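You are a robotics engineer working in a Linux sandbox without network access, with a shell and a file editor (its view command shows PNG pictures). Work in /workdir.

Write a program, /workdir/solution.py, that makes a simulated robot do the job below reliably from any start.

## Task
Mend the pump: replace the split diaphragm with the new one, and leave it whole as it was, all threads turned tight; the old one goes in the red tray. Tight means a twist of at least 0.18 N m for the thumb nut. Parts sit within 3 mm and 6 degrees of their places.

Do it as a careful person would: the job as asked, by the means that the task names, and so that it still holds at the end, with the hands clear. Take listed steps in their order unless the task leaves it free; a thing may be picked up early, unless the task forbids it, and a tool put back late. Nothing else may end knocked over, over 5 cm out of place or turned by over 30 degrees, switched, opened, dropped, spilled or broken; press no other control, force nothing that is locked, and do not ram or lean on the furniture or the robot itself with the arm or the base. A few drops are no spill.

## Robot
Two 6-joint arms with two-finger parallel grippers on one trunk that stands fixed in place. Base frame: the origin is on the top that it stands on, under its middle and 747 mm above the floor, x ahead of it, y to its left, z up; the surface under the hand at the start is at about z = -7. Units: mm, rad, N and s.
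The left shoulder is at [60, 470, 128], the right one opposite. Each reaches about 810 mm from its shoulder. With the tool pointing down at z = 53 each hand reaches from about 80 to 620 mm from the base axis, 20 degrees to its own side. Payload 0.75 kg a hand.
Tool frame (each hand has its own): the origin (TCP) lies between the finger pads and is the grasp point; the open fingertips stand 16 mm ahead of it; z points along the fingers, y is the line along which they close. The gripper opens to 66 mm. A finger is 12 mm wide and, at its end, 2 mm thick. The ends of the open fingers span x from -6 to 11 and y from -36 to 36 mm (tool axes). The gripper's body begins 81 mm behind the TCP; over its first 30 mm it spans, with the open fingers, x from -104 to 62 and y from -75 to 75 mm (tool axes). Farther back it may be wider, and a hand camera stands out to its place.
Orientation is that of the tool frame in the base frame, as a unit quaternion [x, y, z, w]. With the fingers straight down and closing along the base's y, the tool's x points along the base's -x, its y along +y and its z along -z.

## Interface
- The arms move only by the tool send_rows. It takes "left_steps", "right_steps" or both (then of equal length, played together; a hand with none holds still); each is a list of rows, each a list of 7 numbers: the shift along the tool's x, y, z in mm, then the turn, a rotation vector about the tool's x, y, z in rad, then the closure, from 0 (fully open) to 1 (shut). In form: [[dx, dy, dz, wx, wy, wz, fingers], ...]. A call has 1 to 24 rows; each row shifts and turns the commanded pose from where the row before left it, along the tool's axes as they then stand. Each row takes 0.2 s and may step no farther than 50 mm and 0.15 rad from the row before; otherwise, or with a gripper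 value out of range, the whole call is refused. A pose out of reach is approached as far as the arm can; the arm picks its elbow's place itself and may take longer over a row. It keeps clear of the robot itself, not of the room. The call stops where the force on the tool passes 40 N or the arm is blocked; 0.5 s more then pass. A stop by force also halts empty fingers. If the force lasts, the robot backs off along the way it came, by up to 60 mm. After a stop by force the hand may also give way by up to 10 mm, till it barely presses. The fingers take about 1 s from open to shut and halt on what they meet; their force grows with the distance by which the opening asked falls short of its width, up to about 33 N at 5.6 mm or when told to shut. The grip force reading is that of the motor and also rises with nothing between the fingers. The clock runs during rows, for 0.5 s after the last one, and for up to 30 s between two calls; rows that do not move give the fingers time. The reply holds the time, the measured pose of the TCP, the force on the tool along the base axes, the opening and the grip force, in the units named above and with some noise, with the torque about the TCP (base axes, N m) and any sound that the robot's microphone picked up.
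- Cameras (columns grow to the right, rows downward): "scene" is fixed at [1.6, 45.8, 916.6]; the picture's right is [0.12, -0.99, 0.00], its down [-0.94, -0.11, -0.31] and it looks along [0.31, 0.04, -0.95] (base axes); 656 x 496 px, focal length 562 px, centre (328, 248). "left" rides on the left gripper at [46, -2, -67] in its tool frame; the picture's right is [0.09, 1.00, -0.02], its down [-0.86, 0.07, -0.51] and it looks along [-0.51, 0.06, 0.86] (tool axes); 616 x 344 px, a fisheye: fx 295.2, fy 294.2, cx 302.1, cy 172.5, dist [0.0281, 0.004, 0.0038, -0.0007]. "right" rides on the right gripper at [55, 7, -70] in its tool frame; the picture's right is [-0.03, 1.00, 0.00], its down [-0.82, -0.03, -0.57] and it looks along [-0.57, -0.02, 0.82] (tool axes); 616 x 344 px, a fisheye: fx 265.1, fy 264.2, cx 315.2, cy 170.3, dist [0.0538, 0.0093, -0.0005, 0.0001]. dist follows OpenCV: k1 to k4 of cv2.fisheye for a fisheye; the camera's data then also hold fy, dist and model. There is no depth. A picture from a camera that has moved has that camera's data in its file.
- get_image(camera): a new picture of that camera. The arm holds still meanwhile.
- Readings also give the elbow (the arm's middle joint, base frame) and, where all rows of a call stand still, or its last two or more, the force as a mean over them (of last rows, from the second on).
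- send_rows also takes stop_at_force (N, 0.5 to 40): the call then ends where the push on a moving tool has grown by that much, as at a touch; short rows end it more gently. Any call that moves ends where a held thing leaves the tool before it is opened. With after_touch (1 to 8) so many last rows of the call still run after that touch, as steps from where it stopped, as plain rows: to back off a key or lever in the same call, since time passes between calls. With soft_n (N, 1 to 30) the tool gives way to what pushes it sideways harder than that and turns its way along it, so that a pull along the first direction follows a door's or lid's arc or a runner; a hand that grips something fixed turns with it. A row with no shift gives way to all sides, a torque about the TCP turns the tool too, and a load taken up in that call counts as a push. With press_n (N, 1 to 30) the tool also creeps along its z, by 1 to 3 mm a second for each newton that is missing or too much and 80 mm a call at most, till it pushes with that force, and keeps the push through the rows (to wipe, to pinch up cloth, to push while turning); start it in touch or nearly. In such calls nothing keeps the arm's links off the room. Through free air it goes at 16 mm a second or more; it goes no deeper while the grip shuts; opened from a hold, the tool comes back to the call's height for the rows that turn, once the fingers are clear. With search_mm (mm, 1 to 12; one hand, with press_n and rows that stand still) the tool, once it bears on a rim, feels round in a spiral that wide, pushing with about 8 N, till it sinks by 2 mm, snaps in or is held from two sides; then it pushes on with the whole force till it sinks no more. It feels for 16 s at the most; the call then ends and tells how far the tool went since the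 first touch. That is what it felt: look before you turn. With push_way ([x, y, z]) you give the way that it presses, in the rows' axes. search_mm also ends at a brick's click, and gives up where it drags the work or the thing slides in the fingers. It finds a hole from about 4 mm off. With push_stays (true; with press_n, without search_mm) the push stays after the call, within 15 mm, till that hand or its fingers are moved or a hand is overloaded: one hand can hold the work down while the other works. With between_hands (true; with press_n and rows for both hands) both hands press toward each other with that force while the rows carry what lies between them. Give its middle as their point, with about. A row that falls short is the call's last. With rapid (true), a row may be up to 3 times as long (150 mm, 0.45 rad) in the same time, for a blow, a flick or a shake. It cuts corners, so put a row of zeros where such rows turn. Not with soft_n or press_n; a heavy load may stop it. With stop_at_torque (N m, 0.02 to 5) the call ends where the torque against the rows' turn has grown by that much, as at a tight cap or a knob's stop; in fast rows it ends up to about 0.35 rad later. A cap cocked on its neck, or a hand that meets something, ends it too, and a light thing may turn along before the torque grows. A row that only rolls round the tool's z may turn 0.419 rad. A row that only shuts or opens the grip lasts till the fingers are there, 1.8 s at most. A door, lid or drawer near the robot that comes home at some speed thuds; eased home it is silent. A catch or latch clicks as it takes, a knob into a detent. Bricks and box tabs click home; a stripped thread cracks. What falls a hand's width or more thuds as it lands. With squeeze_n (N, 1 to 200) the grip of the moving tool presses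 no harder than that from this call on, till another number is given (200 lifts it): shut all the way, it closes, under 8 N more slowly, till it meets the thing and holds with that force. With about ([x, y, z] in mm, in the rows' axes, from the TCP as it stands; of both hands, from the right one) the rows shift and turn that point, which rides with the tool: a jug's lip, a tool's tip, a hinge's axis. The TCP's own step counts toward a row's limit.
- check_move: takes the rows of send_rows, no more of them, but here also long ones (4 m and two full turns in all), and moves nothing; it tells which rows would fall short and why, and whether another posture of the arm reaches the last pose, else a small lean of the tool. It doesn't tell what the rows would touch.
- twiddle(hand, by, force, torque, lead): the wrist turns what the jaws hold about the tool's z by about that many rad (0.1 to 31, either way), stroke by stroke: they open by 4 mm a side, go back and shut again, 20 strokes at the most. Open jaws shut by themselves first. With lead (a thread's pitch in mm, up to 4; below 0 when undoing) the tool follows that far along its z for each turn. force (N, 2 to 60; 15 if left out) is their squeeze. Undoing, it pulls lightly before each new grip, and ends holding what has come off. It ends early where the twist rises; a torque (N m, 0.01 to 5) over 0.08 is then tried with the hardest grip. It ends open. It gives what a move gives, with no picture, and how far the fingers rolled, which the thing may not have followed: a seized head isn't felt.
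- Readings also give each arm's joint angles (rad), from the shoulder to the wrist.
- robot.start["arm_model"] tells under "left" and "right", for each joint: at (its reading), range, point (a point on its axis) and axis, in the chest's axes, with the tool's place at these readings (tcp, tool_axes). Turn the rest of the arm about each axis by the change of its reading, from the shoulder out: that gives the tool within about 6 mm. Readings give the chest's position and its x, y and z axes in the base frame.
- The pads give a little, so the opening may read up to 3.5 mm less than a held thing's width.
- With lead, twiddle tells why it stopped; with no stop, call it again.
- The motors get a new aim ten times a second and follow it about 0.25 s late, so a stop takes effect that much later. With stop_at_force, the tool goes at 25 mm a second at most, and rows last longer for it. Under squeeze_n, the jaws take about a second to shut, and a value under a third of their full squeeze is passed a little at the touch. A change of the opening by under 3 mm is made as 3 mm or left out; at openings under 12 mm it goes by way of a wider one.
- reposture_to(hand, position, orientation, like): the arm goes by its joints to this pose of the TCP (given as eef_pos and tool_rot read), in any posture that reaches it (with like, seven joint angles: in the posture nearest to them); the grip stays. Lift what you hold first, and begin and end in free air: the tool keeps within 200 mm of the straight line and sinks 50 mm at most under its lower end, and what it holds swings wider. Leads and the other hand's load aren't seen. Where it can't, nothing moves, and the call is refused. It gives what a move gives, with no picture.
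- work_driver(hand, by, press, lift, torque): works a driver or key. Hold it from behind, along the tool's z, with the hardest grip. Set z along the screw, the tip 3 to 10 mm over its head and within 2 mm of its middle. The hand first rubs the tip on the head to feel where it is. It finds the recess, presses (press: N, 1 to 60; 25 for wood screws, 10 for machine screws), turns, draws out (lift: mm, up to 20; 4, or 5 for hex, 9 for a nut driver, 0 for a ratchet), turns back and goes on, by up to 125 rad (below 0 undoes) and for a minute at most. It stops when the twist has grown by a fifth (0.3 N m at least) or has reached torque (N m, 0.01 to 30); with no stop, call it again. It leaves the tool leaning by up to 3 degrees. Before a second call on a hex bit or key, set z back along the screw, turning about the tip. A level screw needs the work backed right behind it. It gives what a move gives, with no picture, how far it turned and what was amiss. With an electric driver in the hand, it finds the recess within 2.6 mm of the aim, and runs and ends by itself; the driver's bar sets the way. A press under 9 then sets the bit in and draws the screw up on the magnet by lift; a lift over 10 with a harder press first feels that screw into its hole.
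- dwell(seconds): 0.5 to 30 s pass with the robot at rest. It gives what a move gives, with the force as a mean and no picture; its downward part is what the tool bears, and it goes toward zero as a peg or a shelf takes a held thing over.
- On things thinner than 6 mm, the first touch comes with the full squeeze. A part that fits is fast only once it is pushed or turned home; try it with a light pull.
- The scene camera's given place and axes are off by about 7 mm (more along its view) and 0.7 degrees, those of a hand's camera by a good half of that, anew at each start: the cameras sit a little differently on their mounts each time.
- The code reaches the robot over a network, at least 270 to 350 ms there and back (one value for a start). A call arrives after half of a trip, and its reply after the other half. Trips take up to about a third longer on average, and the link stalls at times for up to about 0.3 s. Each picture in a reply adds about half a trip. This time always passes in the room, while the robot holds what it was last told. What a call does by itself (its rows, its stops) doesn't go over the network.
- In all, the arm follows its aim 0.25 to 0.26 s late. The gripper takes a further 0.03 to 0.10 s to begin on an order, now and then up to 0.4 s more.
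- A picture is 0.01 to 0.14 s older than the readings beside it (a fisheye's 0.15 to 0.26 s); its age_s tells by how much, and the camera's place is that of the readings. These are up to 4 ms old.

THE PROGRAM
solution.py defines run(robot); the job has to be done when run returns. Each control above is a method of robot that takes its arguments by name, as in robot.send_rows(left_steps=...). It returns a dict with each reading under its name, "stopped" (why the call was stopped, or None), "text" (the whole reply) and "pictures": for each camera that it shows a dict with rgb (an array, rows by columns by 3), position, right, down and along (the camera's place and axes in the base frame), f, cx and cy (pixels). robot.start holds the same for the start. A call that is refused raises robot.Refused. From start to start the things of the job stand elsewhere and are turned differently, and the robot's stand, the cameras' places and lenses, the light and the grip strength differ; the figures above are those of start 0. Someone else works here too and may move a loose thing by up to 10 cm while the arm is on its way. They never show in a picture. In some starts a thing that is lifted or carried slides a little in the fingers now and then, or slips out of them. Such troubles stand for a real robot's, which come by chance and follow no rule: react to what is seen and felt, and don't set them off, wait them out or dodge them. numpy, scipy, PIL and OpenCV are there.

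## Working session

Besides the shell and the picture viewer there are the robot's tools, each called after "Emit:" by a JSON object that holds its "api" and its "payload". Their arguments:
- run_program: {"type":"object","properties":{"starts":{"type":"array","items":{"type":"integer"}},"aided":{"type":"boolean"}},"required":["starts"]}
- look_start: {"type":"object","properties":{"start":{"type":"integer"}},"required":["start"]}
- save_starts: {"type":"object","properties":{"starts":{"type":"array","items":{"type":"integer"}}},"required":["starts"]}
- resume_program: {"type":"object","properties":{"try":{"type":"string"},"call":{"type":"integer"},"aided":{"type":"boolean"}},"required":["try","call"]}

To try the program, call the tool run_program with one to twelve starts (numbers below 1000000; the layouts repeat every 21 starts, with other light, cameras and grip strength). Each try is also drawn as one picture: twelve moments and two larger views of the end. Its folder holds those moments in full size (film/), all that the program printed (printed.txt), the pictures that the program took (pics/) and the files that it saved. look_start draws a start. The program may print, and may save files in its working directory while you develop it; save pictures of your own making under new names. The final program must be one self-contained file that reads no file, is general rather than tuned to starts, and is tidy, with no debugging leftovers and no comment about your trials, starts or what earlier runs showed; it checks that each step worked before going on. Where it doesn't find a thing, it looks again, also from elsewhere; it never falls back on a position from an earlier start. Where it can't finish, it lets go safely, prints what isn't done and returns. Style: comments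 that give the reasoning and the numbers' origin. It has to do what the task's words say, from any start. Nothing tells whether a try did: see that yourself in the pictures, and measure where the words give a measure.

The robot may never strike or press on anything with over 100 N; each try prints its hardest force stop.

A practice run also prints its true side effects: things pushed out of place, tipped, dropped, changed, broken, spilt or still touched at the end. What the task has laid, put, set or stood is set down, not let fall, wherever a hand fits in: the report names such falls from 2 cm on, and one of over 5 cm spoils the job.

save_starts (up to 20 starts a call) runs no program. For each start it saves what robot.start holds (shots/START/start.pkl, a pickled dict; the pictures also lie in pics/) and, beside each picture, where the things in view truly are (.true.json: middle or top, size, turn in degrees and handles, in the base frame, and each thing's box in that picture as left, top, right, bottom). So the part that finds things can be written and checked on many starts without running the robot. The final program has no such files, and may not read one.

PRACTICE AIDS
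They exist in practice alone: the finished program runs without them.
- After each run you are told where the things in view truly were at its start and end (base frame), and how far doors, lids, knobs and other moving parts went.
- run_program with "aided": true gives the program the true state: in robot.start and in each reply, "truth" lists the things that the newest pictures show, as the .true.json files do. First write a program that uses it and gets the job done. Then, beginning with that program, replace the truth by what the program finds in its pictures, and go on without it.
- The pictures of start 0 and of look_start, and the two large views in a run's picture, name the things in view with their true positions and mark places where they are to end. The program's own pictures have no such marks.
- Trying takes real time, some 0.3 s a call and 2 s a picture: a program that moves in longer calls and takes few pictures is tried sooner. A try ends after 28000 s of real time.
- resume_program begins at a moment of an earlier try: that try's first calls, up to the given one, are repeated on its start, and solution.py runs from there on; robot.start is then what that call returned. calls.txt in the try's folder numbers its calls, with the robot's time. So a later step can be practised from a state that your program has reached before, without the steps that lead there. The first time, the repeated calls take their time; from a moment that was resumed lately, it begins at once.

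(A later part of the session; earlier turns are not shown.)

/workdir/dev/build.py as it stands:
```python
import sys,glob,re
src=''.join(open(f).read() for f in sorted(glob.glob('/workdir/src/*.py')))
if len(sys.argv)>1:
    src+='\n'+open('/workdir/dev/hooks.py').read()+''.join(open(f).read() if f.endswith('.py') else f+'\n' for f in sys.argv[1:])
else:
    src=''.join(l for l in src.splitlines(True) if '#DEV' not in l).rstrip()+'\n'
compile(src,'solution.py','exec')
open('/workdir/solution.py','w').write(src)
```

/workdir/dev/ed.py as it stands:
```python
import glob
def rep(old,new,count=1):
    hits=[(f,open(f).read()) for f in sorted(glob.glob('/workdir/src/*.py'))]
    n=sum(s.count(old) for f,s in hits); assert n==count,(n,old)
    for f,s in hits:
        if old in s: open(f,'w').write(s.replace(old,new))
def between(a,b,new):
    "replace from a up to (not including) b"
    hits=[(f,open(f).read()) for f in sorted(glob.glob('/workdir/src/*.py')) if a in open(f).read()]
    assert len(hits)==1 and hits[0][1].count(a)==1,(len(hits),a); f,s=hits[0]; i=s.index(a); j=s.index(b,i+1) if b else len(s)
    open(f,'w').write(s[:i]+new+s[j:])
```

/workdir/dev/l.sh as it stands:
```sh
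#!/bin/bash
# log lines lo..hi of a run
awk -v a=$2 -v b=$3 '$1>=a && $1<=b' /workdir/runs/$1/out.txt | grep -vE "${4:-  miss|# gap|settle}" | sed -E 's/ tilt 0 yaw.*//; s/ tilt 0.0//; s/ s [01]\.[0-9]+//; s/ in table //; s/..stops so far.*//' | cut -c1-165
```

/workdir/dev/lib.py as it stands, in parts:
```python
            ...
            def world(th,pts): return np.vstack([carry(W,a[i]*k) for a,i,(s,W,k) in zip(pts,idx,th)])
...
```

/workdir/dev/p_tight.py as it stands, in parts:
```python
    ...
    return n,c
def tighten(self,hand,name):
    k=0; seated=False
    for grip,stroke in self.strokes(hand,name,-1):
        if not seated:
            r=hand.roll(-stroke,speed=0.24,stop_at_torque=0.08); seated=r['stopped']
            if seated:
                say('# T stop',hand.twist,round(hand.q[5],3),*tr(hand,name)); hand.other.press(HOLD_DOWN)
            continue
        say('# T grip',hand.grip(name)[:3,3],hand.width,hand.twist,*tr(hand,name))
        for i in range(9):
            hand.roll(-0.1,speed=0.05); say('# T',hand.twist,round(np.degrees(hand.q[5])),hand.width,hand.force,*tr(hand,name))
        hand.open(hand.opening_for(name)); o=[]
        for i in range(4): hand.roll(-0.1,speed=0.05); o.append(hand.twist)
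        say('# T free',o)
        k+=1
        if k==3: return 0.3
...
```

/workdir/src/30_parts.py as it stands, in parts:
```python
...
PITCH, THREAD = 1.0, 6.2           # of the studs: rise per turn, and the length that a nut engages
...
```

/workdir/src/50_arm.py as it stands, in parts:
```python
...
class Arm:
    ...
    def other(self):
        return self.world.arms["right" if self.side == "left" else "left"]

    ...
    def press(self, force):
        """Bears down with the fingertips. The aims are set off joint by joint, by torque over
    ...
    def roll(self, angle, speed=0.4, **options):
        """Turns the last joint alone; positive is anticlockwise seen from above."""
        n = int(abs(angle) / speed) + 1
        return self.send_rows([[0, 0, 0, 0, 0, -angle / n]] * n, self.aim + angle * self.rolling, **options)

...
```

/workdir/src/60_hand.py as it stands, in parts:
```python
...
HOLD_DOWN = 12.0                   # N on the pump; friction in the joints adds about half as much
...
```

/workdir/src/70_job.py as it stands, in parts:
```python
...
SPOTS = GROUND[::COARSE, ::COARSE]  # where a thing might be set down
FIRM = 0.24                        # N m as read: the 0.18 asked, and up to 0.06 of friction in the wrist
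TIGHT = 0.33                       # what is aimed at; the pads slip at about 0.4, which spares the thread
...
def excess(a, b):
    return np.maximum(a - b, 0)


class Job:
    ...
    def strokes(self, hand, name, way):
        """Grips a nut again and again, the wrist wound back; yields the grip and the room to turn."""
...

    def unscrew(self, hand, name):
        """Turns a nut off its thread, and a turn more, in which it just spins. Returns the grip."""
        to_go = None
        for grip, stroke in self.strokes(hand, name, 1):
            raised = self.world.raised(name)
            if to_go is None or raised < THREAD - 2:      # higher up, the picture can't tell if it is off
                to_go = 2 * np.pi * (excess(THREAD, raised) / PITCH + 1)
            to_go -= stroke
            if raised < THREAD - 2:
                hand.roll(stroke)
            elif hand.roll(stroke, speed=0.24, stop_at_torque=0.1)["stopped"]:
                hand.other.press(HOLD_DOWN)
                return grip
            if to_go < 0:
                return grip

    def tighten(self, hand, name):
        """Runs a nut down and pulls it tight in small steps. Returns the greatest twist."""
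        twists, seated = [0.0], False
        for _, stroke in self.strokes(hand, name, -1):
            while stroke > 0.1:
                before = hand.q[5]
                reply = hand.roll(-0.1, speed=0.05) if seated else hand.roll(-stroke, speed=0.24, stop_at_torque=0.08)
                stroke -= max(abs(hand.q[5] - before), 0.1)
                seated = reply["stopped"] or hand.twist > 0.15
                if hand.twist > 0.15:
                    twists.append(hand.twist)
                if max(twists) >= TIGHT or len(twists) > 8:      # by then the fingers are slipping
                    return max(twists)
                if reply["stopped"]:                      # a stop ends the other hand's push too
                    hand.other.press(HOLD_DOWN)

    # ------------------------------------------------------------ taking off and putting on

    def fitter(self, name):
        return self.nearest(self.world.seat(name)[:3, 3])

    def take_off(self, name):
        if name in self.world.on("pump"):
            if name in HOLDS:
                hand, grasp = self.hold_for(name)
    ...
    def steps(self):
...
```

```bash
cd /workdir/dev && grep -h "move pump" ../runs/05[02]*/out.txt; grep -c "move pump" ../runs/052*/out.txt;  grep -ho "heard: [a-z ,]*" ../runs/05*/out.txt | sort | uniq -c; python3 - <<'E'
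from ed import *
between('''    def tighten(self, hand, name):''','''    # ------------------------------------------------------------ taking off and putting on''','''    def tighten(self, hand, name):
        """Runs a nut down and pulls it tight in small steps. Returns the greatest twist."""
        peaks, seated = [], False
        for _, stroke in self.strokes(hand, name, -1):
            if not seated:
                seated = self.turn(hand, -stroke, 0.08) or hand.twist > FREE
                continue
            peak = 0.0
            for _ in range(6):                            # slipping any longer, the nut works out of the pads
                if peak < TIGHT:
                    hand.roll(-0.1, speed=0.05)
                    peak = max(peak, hand.twist)
            seated = peak > FREE
            if seated:
                peaks.append(peak)
            if peak >= TIGHT or len(peaks) == 4:          # each new grip slips at another twist
                return max(peaks)

''')
between('''    def unscrew(self, hand, name):''','''    def tighten(self''','''    def turn(self, hand, angle, torque):
        """Turns a nut until it resists with some torque; tells whether it did."""
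        stopped = hand.roll(angle, speed=0.24, stop_at_torque=torque)["stopped"]
        if stopped:                                       # a stop ends the other hand's push too
            hand.other.press(HOLD_DOWN)
        return bool(stopped)

    def unscrew(self, hand, name):
        """Turns a nut off its thread, and a turn more, in which it just spins. Returns the grip."""
        to_go = None
        for grip, stroke in self.strokes(hand, name, 1):
            raised = self.world.raised(name)
            if to_go is None or raised < THREAD - 2:      # higher up, the picture can't tell if it is off
                to_go = 2 * np.pi * (excess(THREAD, raised) / PITCH + 1)
            to_go -= stroke
            if raised < THREAD - 2:
                hand.roll(stroke)
            elif self.turn(hand, stroke, 0.1):            # one that binds at the thread's end is not forced
                return grip
            if to_go < 0:
                return grip

''')
rep('''FIRM = 0.24 ''','''FREE = 0.15                        # N m as read: friction in the wrist alone makes up to 0.1
FIRM = 0.24 ''')
rep("# N m as read: the 0.18 asked, and up to 0.06 of friction in the wrist","# the 0.18 asked, and that friction's usual 0.06")
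E
```

```text
24 # move pump [212.  78.] -20.0
700 # move pump [191.2 195. ] -54.58
25 # move pump [218.  48.] -45.0
728 # move pump [379.9 101.7] -154.32
../runs/052_start207/out.txt:0
../runs/052_start21/out.txt:0
../runs/052_start27/out.txt:0
../runs/052_start31/out.txt:0
../runs/052_start32/out.txt:0
../runs/052_start36/out.txt:2
     20 heard: pop
     20 heard: snap
```

```bash
cd /workdir && dev/l.sh 052_start36 0 9 | cut -c1-150; dev/l.sh 052_start36 24 36 "  miss|# gap|nut|team" | cut -c1-150;  dev/l.sh 052_start36 742 752 "  miss|# gap|nut|team" | cut -c1-150
```

```text
0 ## STEP 0 find the things t 0 cpu 0
1 4.7s l fold_away<survey 20 [258.5 579.6 228.3] F [ 1.9 -0.3  0.2] Mz 0.0 w 66.1   
2 10.5s r fold_away<survey 24 [ 257.2 -577.6  229. ] F [-2.5  1.8 -0.4] Mz -0.04 w 66.1   
3 11.8s r fold_away<survey 2 [ 256.4 -578.7  228.9] F [-3.   2.7 -1.4] Mz -0.02 w 66.1   
4 # search 0.7 [496. 108.] -82.0
4 # search 0.57 [374. 102.] -154.0
4 # search 0.69 [496. 108.] -82.0
4 # search 0.79 [ 432. -110.] -66.0
4 # search 0.86 [410. 288.] -90.0
5 22.2s l go<views 17 [361.7 133.6 137. ] F [-5.5  6.6 -3.9] Mz 0.0 w 66.1   
6    see near nut 0.93 |u| 1.6 at [434.  128.8  51.7] yaw -154.7 in pump [-68.    0.   61.8] 
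6    see far nut 0.94 |u| 1.6 at [317.9  76.2  54. ] yaw -156.8 in pump [68.  -0.  62.7] 
6    see cover 0.87 |u| 1.7 at [379.3 100.6   5.9] yaw -156.7 in pump [ 0.  0. 12.] 
7 24.6s l open<calibrate 2 [370.5 135.6 143.4] F [-4.   5.6 -2.4] Mz -0.03 w 30.1   
9 27.6s l go<views 6 [240.3 189.9 107.9] F [ 5.3 -6.2  0. ] Mz 0.02 w 30.1   
24    see cover 0.93 |u| 0.8 at [379.9 101.7   4.6] yaw -154.3 in pump [ 0.  0. 12.] 
24 # search 0.69 [504. 108.] -82.0
24 # search 0.79 [ 438. -110.] -66.0
24 # search 0.86 [416. 286.] -90.0
24 ## STEP 1 get both hands to the pump t 50.4 cpu 12
25 # move pump [218.  48.] -45.0
26 68.5s l open<reach_for 2 [365.8  92.5 146.1] F [-4.2  6.9 -1.2] Mz -0.03 w 66.1   
27 71.1s l go<reach_for 9 [377.4 100.6 114. ] F [-4.9  4.9 -0.6] Mz -0.01 w 66.1   
28    see cover 1.00 |u| 0.9 at [380.  101.7   4.6] yaw -154.2 in pump [ 0.  0. 12.] 
29 73.6s l move<reach_for 6 [378.6 100.5  65.8] F [ 0.6 -1.   1.2] Mz -0.01 w 66.1   
30    see cover 0.95 |u| 1.1 at [380.1 101.7   4.7] yaw -154.2 in pump [ 0.  0. 12.] 
31 76.2s l move<reach_for 6 [378.7 100.4  44. ] F [-1.   0.7  1.4] Mz 0.0 w 66.1   
32 77.9s l open<pinch 2 [378.6 100.9  43.2] F [ 5.3 -5.8  6.4] Mz -0.05 w 52.5   
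33 80.9s l move<lift 11 [376.4 103.7  60.1] F [ 0.2  0.8 -8.5] Mz 0.01 w 52.5   
34    see cover 0.92 |u| 1.3 at [377.4 104.9  21.4] yaw -154.2 tilt 1.2 in pump [ 0. -0. 12.] 
35 83.2s l move<draw_clear 4 [373.7 105.8  62.8] F [-1.1  0.6 -7.6] Mz 0.03 w 52.5   
36 88.1s l go<set_down 20 [218.8  47.8  66.1] F [  5.  -12.   -5.1] Mz -0.05 w 52.5   
742    see cover 0.92 |u| 0.5 at [378.7 102.8  32.7] yaw -153.7 tilt 0.9 in pump [-0.8  0.1 12. ] | err [174.   51.6  27.5]
742 # place [379.9 101.7  -5.8] 0.0
743 1587.9s l move<set_down 5 [377.7  99.7  46.9] F [ 3.9 -3.2 -1.8] Mz 0.0 w 52.8   
744 1589.8s l sink<touch_down 5 [377.5 100.   44.3] F [ 2.7 -1.1 -0.1] Mz -0.02 w 52.8   
745 1591.6s l sink<touch_down 5 [377.5  99.5  44.1] F [ 1.2 -0.2  1.1] Mz 0.0 w 52.8   
745 # ground -0.89
746 1593.4s l press<set_down 5 [377.5  99.3  44.1] F [ 4.9 -6.6 -2.7] Mz 0.0 w 52.8   
747 1594.9s l open<set_down 2 [377.8  99.5  44. ] F [ 0.3  0.  -3.2] Mz 0.02 w 65.8   
748 1597.1s l move<back_off 7 [377.7  99.7  92.4] F [ 2.8 -3.6 -2.3] Mz 0.03 w 65.8   
749    see cover 1.00 |u| 2.2 at [380.  100.8   5.3] yaw -153.6 in pump [-0.8  0.1 12. ] | err [175.   49.8   0.1]
750 1603.2s l go<rest 24 [332.4 537.9 193.9] F [8.6 2.1 1.5] Mz -0.01 w 65.8   
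751 1605.6s l go<rest 8 [258.  585.7 220.4] F [5.8 1.5 3.1] Mz -0.04 w 65.8   
751 ## END t 1605.6 cpu 88
```

View /workdir/runs/052_start36/film.png

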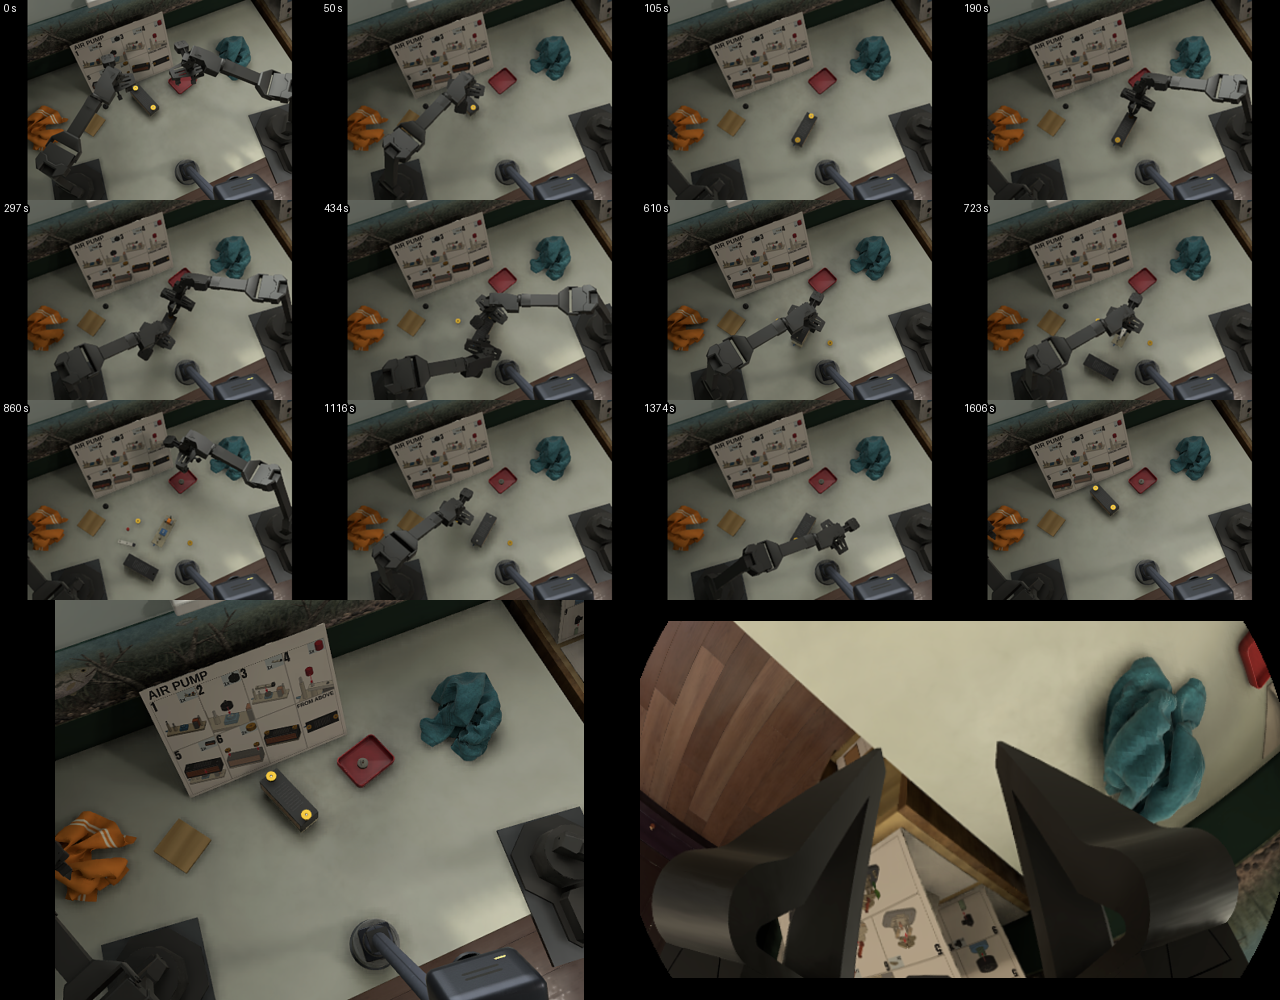

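```bash
cd /workdir && python3 dev/build.py "MAXFAIL=6"; cp -r src bak/src_054
```

```text
(no output)
```

Emit:
{"api": "run_program", "payload": {"starts": [34,35,205,40,213,217,38,218], "aided": true}}

```text
start 34: the program ran to its end; ended at 1415 s after 665 calls; force stops 0; side effects: none; picture: runs/054_start34/film.png
truly, at the start (base frame, mm): air pump middle [211.0, 103.0, 35.0], turned -76.0 degrees; pump cover middle [212.0, 98.0, 35.0], turned -76.0 degrees; new diaphragm middle [310.0, 295.0, 19.0], turned 6.0 degrees; thumb nut middle [196.0, 163.0, 67.0], turned 70.0 degrees; thumb nut middle [228.0, 33.0, 66.0], turned -76.0 degrees; scrap top [300.0, -113.0, 3.0], turned 20.0 degrees; air pump leaflet middle [517.0, -23.0, 132.0], turned -96.0 degrees; red tray middle [300.0, -113.0, 10.0], turned 20.0 degrees; spares board middle [304.0, 318.0, 4.0], turned -105.0 degrees; orange towel middle [403.0, 545.0, 20.0], its own corners [[311.0, 561.0, 0.0], [346.0, 468.0, 0.0], [410.0, 424.0, 2.0], [500.0, 613.0, 0.0]], 23% lying open; teal t-shirt middle [325.0, -433.0, 34.0], its own corners (two of the hem, then the upper outer ends) [[345.0, -494.0, 1.0], [301.0, -440.0, 1.0], [343.0, -328.0, 1.0], [365.0, -411.0, 0.0]], the middle of its top edge [347.0, -418.0, 76.0], 17% lying open
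truly, at the end (base frame, mm): air pump middle [210.0, 107.0, 35.0], turned -77.0 degrees; pump cover middle [211.0, 101.0, 35.0], turned -77.0 degrees; thumb nut middle [196.0, 167.0, 66.0], turned 134.0 degrees; thumb nut middle [226.0, 37.0, 66.0], turned -54.0 degrees; split diaphragm middle [296.0, -113.0, 14.0], turned 22.0 degrees; scrap top [300.0, -113.0, 3.0], turned 20.0 degrees; teal t-shirt middle [325.0, -433.0, 34.0], its own corners (two of the hem, then the upper outer ends) [[345.0, -494.0, 1.0], [301.0, -440.0, 1.0], [343.0, -328.0, 1.0], [365.0, -411.0, 0.0]], the middle of its top edge [347.0, -418.0, 76.0], 17% lying open; orange towel middle [403.0, 545.0, 20.0], its own corners [[311.0, 561.0, 0.0], [346.0, 468.0, 0.0], [410.0, 424.0, 2.0], [500.0, 613.0, 0.0]], 23% lying open; spares board middle [304.0, 318.0, 4.0], turned -105.0 degrees; temple leaflet middle [270.0, -986.0, 132.0], turned -94.0 degrees
The pump is mended, both nuts are tight, and the old diaphragm is in the tray.

start 35: the program ran to its end; ended at 1337 s after 585 calls; force stops 1, the hardest at 40 N; side effects: none; picture: runs/054_start35/film.png
truly, at the start (base frame, mm): air pump middle [226.0, 153.0, 36.0], turned -14.0 degrees; pump cover middle [232.0, 151.0, 37.0], turned -14.0 degrees; new diaphragm middle [317.0, 283.0, 11.0], turned 115.0 degrees; thumb nut middle [165.0, 169.0, 70.0], turned 167.0 degrees; thumb nut middle [299.0, 134.0, 70.0], turned 175.0 degrees; scrap top [301.0, -56.0, 4.0], turned -102.0 degrees; teal t-shirt middle [316.0, -387.0, 35.0], its own corners (two of the hem, then the upper outer ends) [[339.0, -448.0, 1.0], [293.0, -396.0, 1.0], [329.0, -282.0, 1.0], [355.0, -364.0, 1.0]], the middle of its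 top edge [338.0, -372.0, 77.0], 17% lying open; orange towel middle [343.0, 593.0, 21.0], its own corners [[250.0, 604.0, 1.0], [290.0, 513.0, 1.0], [357.0, 473.0, 3.0], [437.0, 666.0, 1.0]], 23% lying open; spares board middle [198.0, 357.0, 4.0], turned -141.0 degrees; air pump leaflet middle [491.0, 198.0, 133.0], turned -86.0 degrees
truly, at the end (base frame, mm): air pump middle [224.0, 155.0, 36.0], turned -14.0 degrees; magnet arm middle [219.0, 156.0, 42.0], turned -15.0 degrees; pump cover middle [145.0, -66.0, 25.0], turned -149.0 degrees; new diaphragm middle [221.0, 156.0, 34.0], turned 135.0 degrees; arm keeper middle [116.0, -36.0, 8.0], turned -94.0 degrees; thumb nut middle [65.0, 229.0, 7.0], turned -45.0 degrees; thumb nut middle [163.0, 30.0, 7.0], turned 100.0 degrees; split diaphragm middle [299.0, -53.0, 15.0], turned 19.0 degrees; scrap top [301.0, -56.0, 4.0], turned -102.0 degrees; orange towel middle [343.0, 593.0, 21.0], its own corners [[250.0, 604.0, 1.0], [290.0, 513.0, 1.0], [357.0, 473.0, 3.0], [437.0, 666.0, 1.0]], 23% lying open; teal t-shirt middle [316.0, -387.0, 35.0], its own corners (two of the hem, then the upper outer ends) [[339.0, -448.0, 1.0], [293.0, -396.0, 1.0], [329.0, -282.0, 1.0], [355.0, -364.0, 1.0]], the middle of its top edge [338.0, -372.0, 77.0], 17% lying open; spares board middle [198.0, 357.0, 4.0], turned -141.0 degrees; temple leaflet middle [290.0, -943.0, 133.0], turned -91.0 degrees
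492 the left arm was stopped: stopped in row 4 (left hand): the force on the tool passed its limit at 40 N (the readings are from after the stop); the commanded pose is now the measured one
511 the fingers have missed the keeper
553 the keeper has moved
562 the right hand can't get at the keeper
574 the keeper is not where it was
585 the right hand can't get at the keeper
halted

start 205: the program ran to its end; ended at 1519 s after 711 calls; force stops 0; side effects: none; picture: runs/054_start205/film.png
truly, at the start (base frame, mm): air pump middle [266.0, 65.0, 30.0], turned -95.0 degrees; pump cover middle [266.0, 59.0, 30.0], turned -95.0 degrees; new diaphragm middle [143.0, 303.0, 5.0], turned 42.0 degrees; thumb nut middle [272.0, 128.0, 62.0], turned -95.0 degrees; thumb nut middle [260.0, -11.0, 62.0], turned -95.0 degrees; scrap top [353.0, -90.0, -3.0], turned -84.0 degrees; red tray middle [353.0, -90.0, 3.0], turned -84.0 degrees; air pump leaflet middle [507.0, 96.0, 126.0], turned -88.0 degrees; spares board middle [248.0, 372.0, -3.0], turned -142.0 degrees; teal t-shirt middle [445.0, -371.0, 28.0], its own corners (two of the hem, then the upper outer ends) [[479.0, -426.0, -6.0], [424.0, -384.0, -6.0], [438.0, -265.0, -6.0], [479.0, -341.0, -6.0]], the middle of its top edge [463.0, -352.0, 70.0], 17% lying open
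truly, at the end (base frame, mm): air pump middle [261.0, 71.0, 30.0], turned -93.0 degrees; pump cover middle [260.0, 66.0, 30.0], turned -93.0 degrees; thumb nut middle [265.0, 135.0, 62.0], turned 118.0 degrees; thumb nut middle [257.0, -4.0, 62.0], turned -160.0 degrees; split diaphragm middle [357.0, -89.0, 8.0], turned 34.0 degrees; scrap top [353.0, -90.0, -3.0], turned -84.0 degrees; spares board middle [248.0, 372.0, -3.0], turned -142.0 degrees; teal t-shirt middle [445.0, -371.0, 28.0], its own corners (two of the hem, then the upper outer ends) [[479.0, -426.0, -6.0], [424.0, -384.0, -6.0], [438.0, -265.0, -6.0], [479.0, -341.0, -6.0]], the middle of its top edge [463.0, -352.0, 70.0], 17% lying open; temple leaflet middle [522.0, -922.0, 126.0], turned -81.0 degrees
345 the new diaphragm has moved
The pump is mended, both nuts are tight, and the old diaphragm is in the tray.

start 40: the program ran to its end; ended at 1547 s after 723 calls; force stops 0; side effects: none; picture: runs/054_start40/film.png
truly, at the start (base frame, mm): air pump middle [223.0, 130.0, 33.0], turned -80.0 degrees; pump cover middle [224.0, 124.0, 34.0], turned -80.0 degrees; new diaphragm middle [404.0, 409.0, 8.0], turned -175.0 degrees; thumb nut middle [212.0, 191.0, 65.0], turned -80.0 degrees; thumb nut middle [236.0, 57.0, 66.0], turned -25.0 degrees; scrap top [262.0, -49.0, 1.0], turned -93.0 degrees; red tray middle [262.0, -49.0, 8.0], turned -93.0 degrees; air pump leaflet middle [542.0, 182.0, 130.0], turned -98.0 degrees; spares board middle [241.0, 409.0, 1.0], turned 45.0 degrees; orange towel middle [409.0, 634.0, 18.0], its own corners [[317.0, 653.0, -2.0], [349.0, 559.0, -2.0], [411.0, 513.0, 0.0], [508.0, 697.0, -2.0]], 23% lying open; teal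 t-shirt middle [292.0, -340.0, 32.0], its own corners (two of the hem, then the upper outer ends) [[310.0, -403.0, -2.0], [269.0, -347.0, -2.0], [315.0, -236.0, -1.0], [334.0, -320.0, -2.0]], the middle of its top edge [315.0, -327.0, 74.0], 17% lying open
truly, at the end (base frame, mm): air pump middle [216.0, 131.0, 33.0], turned -82.0 degrees; pump cover middle [216.0, 126.0, 34.0], turned -81.0 degrees; thumb nut middle [208.0, 193.0, 65.0], turned 129.0 degrees; thumb nut middle [227.0, 57.0, 65.0], turned -110.0 degrees; split diaphragm middle [269.0, -51.0, 12.0], turned -80.0 degrees; scrap top [262.0, -49.0, 1.0], turned -93.0 degrees; orange towel middle [409.0, 634.0, 18.0], its own corners [[317.0, 653.0, -2.0], [349.0, 559.0, -2.0], [411.0, 513.0, 0.0], [508.0, 697.0, -2.0]], 23% lying open; spares board middle [241.0, 409.0, 1.0], turned 45.0 degrees; teal t-shirt middle [292.0, -340.0, 32.0], its own corners (two of the hem, then the upper outer ends) [[310.0, -403.0, -2.0], [269.0, -347.0, -2.0], [315.0, -236.0, -1.0], [334.0, -320.0, -2.0]], the middle of its top edge [315.0, -327.0, 74.0], 17% lying open; temple leaflet middle [216.0, -891.0, 130.0], turned -96.0 degrees; sponge filter leaflet middle [420.0, -914.0, 130.0], turned -96.0 degrees
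The pump is mended, both nuts are tight, and the old diaphragm is in the tray.

start 213: the program ran to its end; ended at 1525 s after 700 calls; force stops 0; side effects: none; picture: runs/054_start213/film.png
truly, at the start (base frame, mm): air pump middle [290.0, 70.0, 28.0], turned -164.0 degrees; pump cover middle [284.0, 68.0, 28.0], turned -164.0 degrees; new diaphragm middle [310.0, 224.0, 5.0], turned 176.0 degrees; thumb nut middle [346.0, 86.0, 58.0], turned -70.0 degrees; thumb nut middle [223.0, 51.0, 58.0], turned 131.0 degrees; scrap top [298.0, -142.0, -2.0], turned -5.0 degrees; air pump leaflet middle [522.0, -107.0, 127.0], turned -105.0 degrees; red tray middle [298.0, -142.0, 4.0], turned -5.0 degrees; spares board middle [503.0, 204.0, -2.0], turned 46.0 degrees; orange towel middle [509.0, 468.0, 15.0], its own corners [[420.0, 495.0, -5.0], [443.0, 399.0, -5.0], [501.0, 347.0, -3.0], [614.0, 523.0, -5.0]], 23% lying open
truly, at the end (base frame, mm): air pump middle [288.0, 74.0, 28.0], turned -159.0 degrees; pump cover middle [283.0, 70.0, 28.0], turned -158.0 degrees; thumb nut middle [343.0, 95.0, 57.0], turned 6.0 degrees; thumb nut middle [223.0, 48.0, 57.0], turned -48.0 degrees; split diaphragm middle [296.0, -142.0, 8.0], turned -106.0 degrees; scrap top [298.0, -142.0, -2.0], turned -5.0 degrees; teal t-shirt middle [308.0, -492.0, 29.0], its own corners (two of the hem, then the upper outer ends) [[321.0, -556.0, -5.0], [284.0, -497.0, -5.0], [340.0, -390.0, -5.0], [351.0, -476.0, -5.0]], the middle of its top edge [333.0, -481.0, 71.0], 17% lying open; orange towel middle [509.0, 468.0, 15.0], its own corners [[420.0, 495.0, -5.0], [443.0, 399.0, -5.0], [501.0, 347.0, -3.0], [614.0, 523.0, -5.0]], 23% lying open
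The pump is mended, both nuts are tight, and the old diaphragm is in the tray.

start 217: the program ran to its end; ended at 1724 s after 802 calls; force stops 0; side effects: none; picture: runs/054_start217/film.png
truly, at the start (base frame, mm): air pump middle [265.0, 68.0, 27.0], turned -103.0 degrees; pump cover middle [263.0, 62.0, 27.0], turned -103.0 degrees; new diaphragm middle [302.0, 238.0, 4.0], turned -36.0 degrees; thumb nut middle [278.0, 125.0, 57.0], turned -103.0 degrees; thumb nut middle [249.0, 0.0, 58.0], turned -40.0 degrees; scrap top [281.0, -104.0, -3.0], turned -86.0 degrees; air pump leaflet middle [467.0, -25.0, 126.0], turned -96.0 degrees; red tray middle [281.0, -104.0, 3.0], turned -86.0 degrees; spares board middle [204.0, 292.0, -3.0], turned -75.0 degrees; teal t-shirt middle [288.0, -443.0, 28.0], its own corners (two of the hem, then the upper outer ends) [[312.0, -503.0, -6.0], [266.0, -452.0, -6.0], [300.0, -337.0, -6.0], [328.0, -419.0, -6.0]], the middle of its top edge [310.0, -427.0, 70.0], 17% lying open; orange towel middle [306.0, 538.0, 14.0], its own corners [[213.0, 548.0, -6.0], [254.0, 458.0, -6.0], [321.0, 418.0, -4.0], [399.0, 612.0, -6.0]], 23% lying open
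truly, at the end (base frame, mm): air pump middle [256.0, 76.0, 27.0], turned -101.0 degrees; pump cover middle [254.0, 71.0, 27.0], turned -101.0 degrees; thumb nut middle [267.0, 134.0, 57.0], turned -111.0 degrees; thumb nut middle [243.0, 7.0, 57.0], turned 73.0 degrees; split diaphragm middle [285.0, -109.0, 7.0], turned -71.0 degrees; scrap top [281.0, -104.0, -3.0], turned -86.0 degrees; orange towel middle [306.0, 538.0, 14.0], its own corners [[213.0, 548.0, -6.0], [254.0, 458.0, -6.0], [321.0, 418.0, -4.0], [399.0, 612.0, -6.0]], 23% lying open; teal t-shirt middle [288.0, -443.0, 28.0], its own corners (two of the hem, then the upper outer ends) [[312.0, -503.0, -6.0], [266.0, -452.0, -6.0], [300.0, -337.0, -6.0], [328.0, -419.0, -6.0]], the middle of its top edge [310.0, -427.0, 70.0], 17% lying open; spares board middle [204.0, 292.0, -3.0], turned -75.0 degrees; temple leaflet middle [268.0, -999.0, 126.0], turned -91.0 degrees
The pump is mended, both nuts are tight, and the old diaphragm is in the tray.

start 38: the program ran to its end; ended at 1477 s after 687 calls; force stops 0; side effects: none; picture: runs/054_start38/film.png
truly, at the start (base frame, mm): air pump middle [215.0, 65.0, 35.0], turned -72.0 degrees; pump cover middle [217.0, 59.0, 36.0], turned -72.0 degrees; new diaphragm middle [314.0, 370.0, 9.0], turned -102.0 degrees; thumb nut middle [195.0, 126.0, 68.0], turned -72.0 degrees; thumb nut middle [239.0, -8.0, 69.0], turned -131.0 degrees; scrap top [356.0, -137.0, 1.0], turned -80.0 degrees; red tray middle [356.0, -137.0, 8.0], turned -80.0 degrees; spares board middle [251.0, 265.0, 2.0], turned -19.0 degrees; air pump leaflet middle [548.0, 44.0, 130.0], turned -96.0 degrees; teal t-shirt middle [432.0, -433.0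, 33.0], its own corners (two of the hem, then the upper outer ends) [[458.0, -492.0, -1.0], [409.0, -443.0, -1.0], [438.0, -327.0, -1.0], [470.0, -407.0, -1.0]], the middle of its top edge [453.0, -416.0, 74.0], 17% lying open; orange towel middle [402.0, 548.0, 19.0], its own corners [[308.0, 553.0, -1.0], [354.0, 465.0, -2.0], [422.0, 429.0, 0.0], [491.0, 626.0, -2.0]], 23% lying open
truly, at the end (base frame, mm): air pump middle [207.0, 66.0, 35.0], turned -71.0 degrees; pump cover middle [209.0, 61.0, 35.0], turned -71.0 degrees; thumb nut middle [186.0, 127.0, 68.0], turned -151.0 degrees; thumb nut middle [232.0, -7.0, 68.0], turned 5.0 degrees; split diaphragm middle [353.0, -129.0, 13.0], turned -67.0 degrees; scrap top [356.0, -136.0, 1.0], turned -80.0 degrees; orange towel middle [402.0, 548.0, 19.0], its own corners [[308.0, 553.0, -1.0], [354.0, 465.0, -2.0], [422.0, 429.0, 0.0], [491.0, 626.0, -2.0]], 23% lying open; teal t-shirt middle [432.0, -433.0, 33.0], its own corners (two of the hem, then the upper outer ends) [[458.0, -492.0, -1.0], [409.0, -443.0, -1.0], [438.0, -327.0, -1.0], [470.0, -407.0, -1.0]], the middle of its top edge [453.0, -416.0, 74.0], 17% lying open; spares board middle [251.0, 265.0, 2.0], turned -19.0 degrees
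456 the cover has moved
The pump is mended, both nuts are tight, and the old diaphragm is in the tray.

start 218: the program ran to its end; ended at 1880 s after 828 calls; force stops 0; side effects: none; picture: runs/054_start218/film.png
truly, at the start (base frame, mm): air pump middle [332.0, 339.0, 25.0], turned -95.0 degrees; pump cover middle [331.0, 333.0, 26.0], turned -95.0 degrees; new diaphragm middle [185.0, 330.0, 11.0], turned -173.0 degrees; thumb nut middle [337.0, 397.0, 55.0], turned -95.0 degrees; thumb nut middle [326.0, 270.0, 56.0], turned -163.0 degrees; scrap top [229.0, 9.0, -4.0], turned 56.0 degrees; teal t-shirt middle [251.0, -331.0, 27.0], its own corners (two of the hem, then the upper outer ends) [[273.0, -392.0, -7.0], [228.0, -339.0, -7.0], [268.0, -226.0, -7.0], [292.0, -309.0, -7.0]], the middle of its top edge [274.0, -316.0, 69.0], 17% lying open; spares board middle [211.0, 354.0, -4.0], turned -90.0 degrees; air pump leaflet middle [467.0, 138.0, 125.0], turned -96.0 degrees; sponge filter leaflet middle [411.0, -897.0, 125.0], turned -93.0 degrees; orange towel middle [313.0, 648.0, 13.0], its own corners [[220.0, 662.0, -7.0], [257.0, 570.0, -7.0], [322.0, 527.0, -5.0], [409.0, 717.0, -7.0]], 23% lying open
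truly, at the end (base frame, mm): air pump middle [186.0, 137.0, 25.0], turned -156.0 degrees; magnet arm middle [190.0, 138.0, 30.0], turned -156.0 degrees; pump cover middle [-121.0, 235.0, 15.0], turned -132.0 degrees; new diaphragm middle [189.0, 138.0, 23.0], turned 93.0 degrees; arm keeper middle [219.0, 152.0, 38.0], turned 82.0 degrees; thumb nut middle [26.0, 184.0, -2.0], turned 121.0 degrees; thumb nut middle [83.0, 238.0, -2.0], turned 6.0 degrees; split diaphragm middle [232.0, 14.0, 6.0], turned 113.0 degrees; scrap top [229.0, 9.0, -4.0], turned 56.0 degrees; orange towel middle [313.0, 648.0, 13.0], its own corners [[220.0, 662.0, -7.0], [257.0, 570.0, -7.0], [322.0, 527.0, -5.0], [409.0, 717.0, -7.0]], 23% lying open; teal t-shirt middle [251.0, -331.0, 27.0], its own corners (two of the hem, then the upper outer ends) [[273.0, -392.0, -7.0], [228.0, -339.0, -7.0], [268.0, -226.0, -7.0], [292.0, -309.0, -7.0]], the middle of its top edge [274.0, -316.0, 69.0], 17% lying open; spares board middle [211.0, 354.0, -4.0], turned -90.0 degrees; red tray middle [229.0, 9.0, 2.0], turned 56.0 degrees; air pump leaflet middle [467.0, 138.0, 125.0], turned -96.0 degrees
312 the pump is not where it was
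527 the cover is not where it was
602 the cover is nowhere to be seen
677 the cover is nowhere to be seen
752 the cover is nowhere to be seen
828 the cover is nowhere to be seen
halted
```

```bash
cd /workdir; X="  miss|# gap|settle|examine"; dev/l.sh 054_start35 472 513 "$X" | cut -c1-150 | awk '!(/ see / && c[$1]++>2)'
```

```text
472 1048.6s l sink<insert 5 [178.  167.3  75.3] F [0.8 2.1 2.3] Mz -0.01 w 15.4   
472 # sunk [-46.3   0.6  -3.3]
473 1050.5s l press<pushed_home 5 [177.8 167.4  75.3] F [1.  0.  7.4] Mz -0.04 w 15.4   
474 1052.4s l press<pushed_home 5 [176.6 168.3  74.1] F [ 2.3 -3.6  8.9] Mz -0.04 w 15.4   
475 1054.3s l press<pushed_home 5 [173.6 170.6  69.2] F [-0.2 -4.6  8.3] Mz -0.01 w 15.4   
476 1056.2s l press<let_go 5 [173.7 171.1  69.2] F [-0.5  4.5 -2.8] Mz -0.1 w 15.4   
477 1057.8s l open<let_go 2 [173.9 171.2  69.1] F [ 0.2  2.2 -1.6] Mz 0.05 w 32.3   
478 1060.3s l move<back_off 8 [163.6 174.  127.1] F [-0.3 -3.  -1.3] Mz 0.0 w 32.3   
479 1062.0s l open<reach_for 2 [163.3 174.  127. ] F [-1.4  0.8 -4.6] Mz -0.05 w 0.0   
480 1065.0s l go<reach_for 10 [180.2 163.1 152.5] F [-2.9  6.7 -3.1] Mz -0.04 w 0.0   
481    see pump 0.69 |u| 0.2 at [224.6 153.1  -2.3] yaw -16.0 | err [-4.3 -1.2 -2. ]
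481    see pump 0.70 |u| 0.1 at [224.6 153.1  -2.3] yaw -15.9 | err [-4.3 -1.2 -2. ]
481 # search 0.36 [222.6 157.1] -20.15
481    see pump 0.70 |u| 1.5 at [224.5 153.2  -2.3] yaw -16.0 | err [-4.4 -1.1 -2. ]
481 # search 0.26 [216.6 183.1] 7.85
481 # search 0.23 [290.6 179.1] -124.15
482 1071.3s l move<reach_for 7 [181.6 164.3 103. ] F [-0.7  1.7  1.7] Mz -0.01 w 0.0   
483    see pump 0.68 |u| 1.6 at [224.9 153.4  -2.3] yaw -16.1 | err [-4.  -0.9 -2. ]
483    see pump 0.70 |u| 0.6 at [225.2 154.   -2.3] yaw -16.5 | err [-3.7 -0.3 -2.1]
483 # search 0.31 [218.6 177.1] 0.03
483    see pump 0.45 |u| 6.4 at [218.6 177.1  -2.3] yaw 0.0 | err [-10.6  21.1  -2. ]
484 1077.3s l move<reach_for 6 [183.  161.7  80.1] F [0.  3.7 0.3] Mz -0.04 w 0.0   
486 1081.7s l sink<touch_down 5 [181.9 164.   71.8] F [ 0.8 -1.2  3. ] Mz 0.05 w 0.0   
487 1083.6s l sink<touch_down 5 [182.1 164.5  68.2] F [-2.2  5.3  0.7] Mz -0.05 w 0.0   
488 1085.5s l sink<touch_down 5 [182.1 164.6  67.8] F [-2.   3.7  9.4] Mz 0.04 w 0.0   
489 1087.4s l press<pushed_home 5 [181.9 164.5  67.8] F [ 1.7 -5.1 17.9] Mz 0.09 w 0.0   
490 1089.4s l press<pushed_home 5 [181.9 164.5  67.8] F [ 3.2 -3.8 22.2] Mz -0.02 w 0.0   
491 1091.3s l press<pushed_home 5 [181.8 164.6  67.8] F [  5.1 -10.3  34.9] Mz 0.06 w 0.0   
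492 1092.9s l press<pushed_home 5 [182.5 165.   67.9] F [-1.3  1.8  4.4] Mz -0.04 w 0.6  stopped in row 4 (left hand): the force on the tool passed it
492 # FAILED the left arm was stopped: stopped in row 4 (left hand): the force on the tool passed its limit at 40 N (the readings are from after the s
493 1094.4s l open<free_hands 2 [182.8 165.   67.9] F [0.9 1.5 0.4] Mz -0.01 w 16.6   
494 1097.1s l move<back_off 8 [183.5 163.2 127.2] F [ 1.1 -0.6 -3.7] Mz -0.02 w 16.6   
495 1099.0s l open<looks_at 2 [182.9 162.8 127. ] F [-0.1 -1.2 -3. ] Mz 0.03 w 65.9   
496 1100.8s l go<views 4 [180.7 171.1 148.3] F [ 2.8 -7.1  1.4] Mz -0.01 w 65.9   
498 1105.4s l go<views 15 [185.9 166.9 151.9] F [-1.3  1.1  0.2] Mz 0.05 w 65.9   
500 1111.1s l go<views 20 [149.5 155.4 154.6] F [0.  2.6 0.3] Mz -0.01 w 65.9   
501    see pump 0.70 |u| 1.4 at [224.8 153.5  -2.3] yaw -16.1 | err [-4.1 -0.8 -2.1]
501    see pump 0.67 |u| 0.3 at [224.2 154.1  -2.3] yaw -16.3 | err [-4.6 -0.2 -2. ]
501 # search 0.22 [180.9 177.4] 3.91
501    see pump 0.17 |u| 2.8 at [180.9 177.4  -2.3] yaw 3.9 | err [-48.2  20.9  -2. ]
501 # search 0.21 [224.9 167.4] -32.09
501 # search 0.84 [130.7 164.1] -16.54
501 # on pins keeper 0.65 [-45.   0.  42.]
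501 # search 0.84 [130.7 164.1] -16.54
501 # hollow 0.0
501 # hollow -0.12
502 1120.9s l open<reach_for 2 [149.3 155.4 154.6] F [ 0.8  1.7 -0.3] Mz 0.01 w 32.0   
503 1125.1s l go<reach_for 16 [117.7 180.2  84.4] F [-1.7 -3.5 -0.6] Mz 0.03 w 32.0   
504    see keeper 0.92 |u| 1.5 at [124.  156.    4.8] yaw -58.6 tilt 86.3 | err [-5.1  1.6 -2.8] tilt 90 yaw 123.0
505 1128.1s l move<reach_for 7 [125.4 169.8  36.9] F [-0.5 -1.5  1.7] Mz 0.02 w 32.0   
506    see keeper 0.94 |u| 0.7 at [123.9 155.8   4.8] yaw -58.2 tilt 86.9 | err [-5.2  1.5 -2.8] tilt 90 yaw 123.0
507 1130.9s l move<reach_for 6 [128.3 162.5  20.8] F [-2.1  6.7 10.2] Mz 0.05 w 31.7   
511 1140.2s l open<pinch 2 [129.9 154.1  25.5] F [ 0.1 -2.2 16. ] Mz -0.04 w 0.0   
511 # FAILED the fingers have missed the keeper
512 1142.7s l move<back_off 8 [122.  173.5  76.5] F [ 0.8  0.2 -4. ] Mz -0.04 w 0.0   
513 1144.8s l open<looks_at 2 [122.  173.5  76.5] F [ 1.  -0.7 -3. ] Mz -0.05 w 65.6   
```

```bash
cd /workdir && X="  miss|# gap|settle|examine"; dev/l.sh 054_start218 309 313 "$X" | cut -c1-150; dev/l.sh 054_start218 524 545 "$X" | cut -c1-150 | awk '!(/ see / && c[$1]++>1)'; grep -h "# place" runs/05[024]*/out.txt | sed -E 's/.*\[ *(-?[0-9]+)\.[0-9]* +(-?[0-9]+).*/\1,\2/' | sort -n | head -30 | tr '\n' ' '
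```

```text
309 679.6s r go<reach_for 14 [143.6  94.9  95.3] F [  0.9 -14.3  -0.4] Mz 0.04 w 0.0   
310    see pump 0.88 |u| 0.5 at [185.4 123.2  -6.5] yaw -158.6 | err [ 3.7 -8.7  1.7]
311 682.2s r move<reach_for 6 [166.2 111.1  62.3] F [-0.1 -5.1 -0.6] Mz -0.02 w 0.0   
312    see pump 0.46 |u| 0.3 at [185.4 123.2  -6.5] yaw -158.6 | err [ 3.7 -8.7  1.7]
312    see pump 0.46 |u| 0.1 at [185.4 123.2  -6.5] yaw -158.6 | err [ 3.7 -8.7  1.7]
312 # FAILED the pump is not where it was
313 688.1s r move<back_off 8 [138.7  92.4 108.4] F [ 0.7  4.5 -2.2] Mz 0.13 w 0.0   
524 1150.2s l open<reach_for 2 [155.5 115.4 121.3] F [ 1.1 -5.7  0.7] Mz -0.06 w 65.8   
525 1156.0s l go<reach_for 24 [ -7.6 181.4 108.5] F [-0.8 -8.8 -1.1] Mz 0.02 w 65.8   
526 1158.6s l go<reach_for 8 [-37.4 208.7 104.7] F [-1.4 -4.4 -2.5] Mz 0.06 w 65.8   
527    see cover 0.02 |u| 0.0 at [-37.5 211.2  -7.4] yaw -135.4 | err [ 83.5 -23.8   0.7]
527    see cover 0.10 |u| 3.4 at [-37.5 211.2  -7.1] yaw -135.4 | err [ 83.5 -23.8   1. ]
527 # FAILED the cover is not where it was
528 1162.0s l move<back_off 8 [-39.1 208.6 161.4] F [ 0.8  0.8 -5.1] Mz -0.01 w 65.8   
529 1163.6s l go<views 3 [-32.6 206.  147.6] F [ 1.2  5.8 -3.3] Mz -0.02 w 65.8   
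530    see cover 0.01 |u| 0.0 at [-37.5 211.2  -7.4] yaw -135.4 | err [ 83.5 -23.8   0.7]
530    see cover 0.09 |u| 3.5 at [-37.5 211.2  -7.1] yaw -135.4 | err [ 83.5 -23.8   1. ]
531 1168.4s l go<views 14 [-37.4 197.5 196.5] F [-1.8 -4.3  1.3] Mz 0.07 w 65.8   
532    see cover 0.03 |u| 0.1 at [-37.5 211.2  -7.4] yaw -135.4 | err [ 83.5 -23.8   0.7]
532    see cover 0.04 |u| 2.0 at [-37.5 211.2  -7.1] yaw -135.4 | err [ 83.5 -23.8   1. ]
532 # search 0.21 [ 34.  319.2] -147.36
533 1175.2s l go<rest 24 [297.3 453.  224.2] F [ 1.5  0.1 -4.4] Mz 0.05 w 65.8   
534 1177.8s l go<rest 9 [256.7 577.3 229. ] F [4.4 2.4 2.4] Mz -0.04 w 65.8   
535 # search 0.54 [  82. -368.] -183.36
535 # search 0.52 [ 82. 370.] -175.36
535 # search 0.5 [108. 378.] -151.36
536 1181.3s r open<looks_at 2 [ 261.4 -576.2  234.1] F [ 3.2 -2.3  0.1] Mz 0.02 w 66.0   
537 1185.8s r go<views 18 [  93.1 -352.8  150.3] F [1.1 3.1 3.3] Mz -0.03 w 66.0   
538    see cover nan |u| 0.0 at [-37.5 211.2  -7.4] yaw -135.4 | err [ 83.5 -23.8   0.7]
538    see cover nan |u| 0.0 at [-37.5 211.2  -7.1] yaw -135.4 | err [ 83.5 -23.8   1. ]
538 # search 0.39 [ 138. -396.] -91.36
538 # search 0.29 [ 140. -370.] -79.36
538 # search 0.26 [ 112. -396.] -215.36
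539 1191.5s r go<views 18 [ 109.7 -353.4  199.1] F [1.  4.3 0.7] Mz 0.01 w 66.0   
540    see cover nan |u| 0.0 at [-37.5 211.2  -7.4] yaw -135.4 | err [ 83.5 -23.8   0.7]
540    see cover nan |u| 0.0 at [-37.5 211.2  -7.1] yaw -135.4 | err [ 83.5 -23.8   1. ]
540 # search 0.34 [ 132. -396.] -99.36
540 # search 0.21 [ 140. -372.] -99.36
541 1198.3s r go<rest 24 [ 263.9 -552.   232.3] F [-5.6  2.1 -3.8] Mz 0.01 w 66.0   
542 1200.0s r go<rest 4 [ 257.5 -581.8  235.6] F [-4.3  2.3 -4.6] Mz 0.02 w 66.0   
543 1204.1s l go<views 16 [112.9 360.2 150.4] F [ 2.  -2.8  0.7] Mz 0.04 w 65.8   
544    see cover 0.00 |u| 0.0 at [-37.5 211.2  -7.4] yaw -135.4 | err [ 83.5 -23.8   0.7]
544    see cover 0.00 |u| 0.0 at [-37.5 211.2  -7.1] yaw -135.4 | err [ 83.5 -23.8   1. ]
544 # search 0.4 [ 94. 384.] -159.36
544 # search 0.32 [116. 396.] -147.36
544 # search 0.29 [ 70. 376.] -167.36
545 1211.1s l go<views 24 [ 93.8 369.  202.7] F [ 1.3 -3.3  4.2] Mz 0.04 w 65.8   
-40,108 -40,156 -40,210 -40,222 20,126 20,192 26,174 26,174 26,192 50,120 50,156 50,162 62,228 68,198 74,150 74,168 74,186 80,-126 80,126 80,168 80,174 80,192 86,-78 86,210 86,228 86,90 92,204 92,204 98,108 104,0 
```

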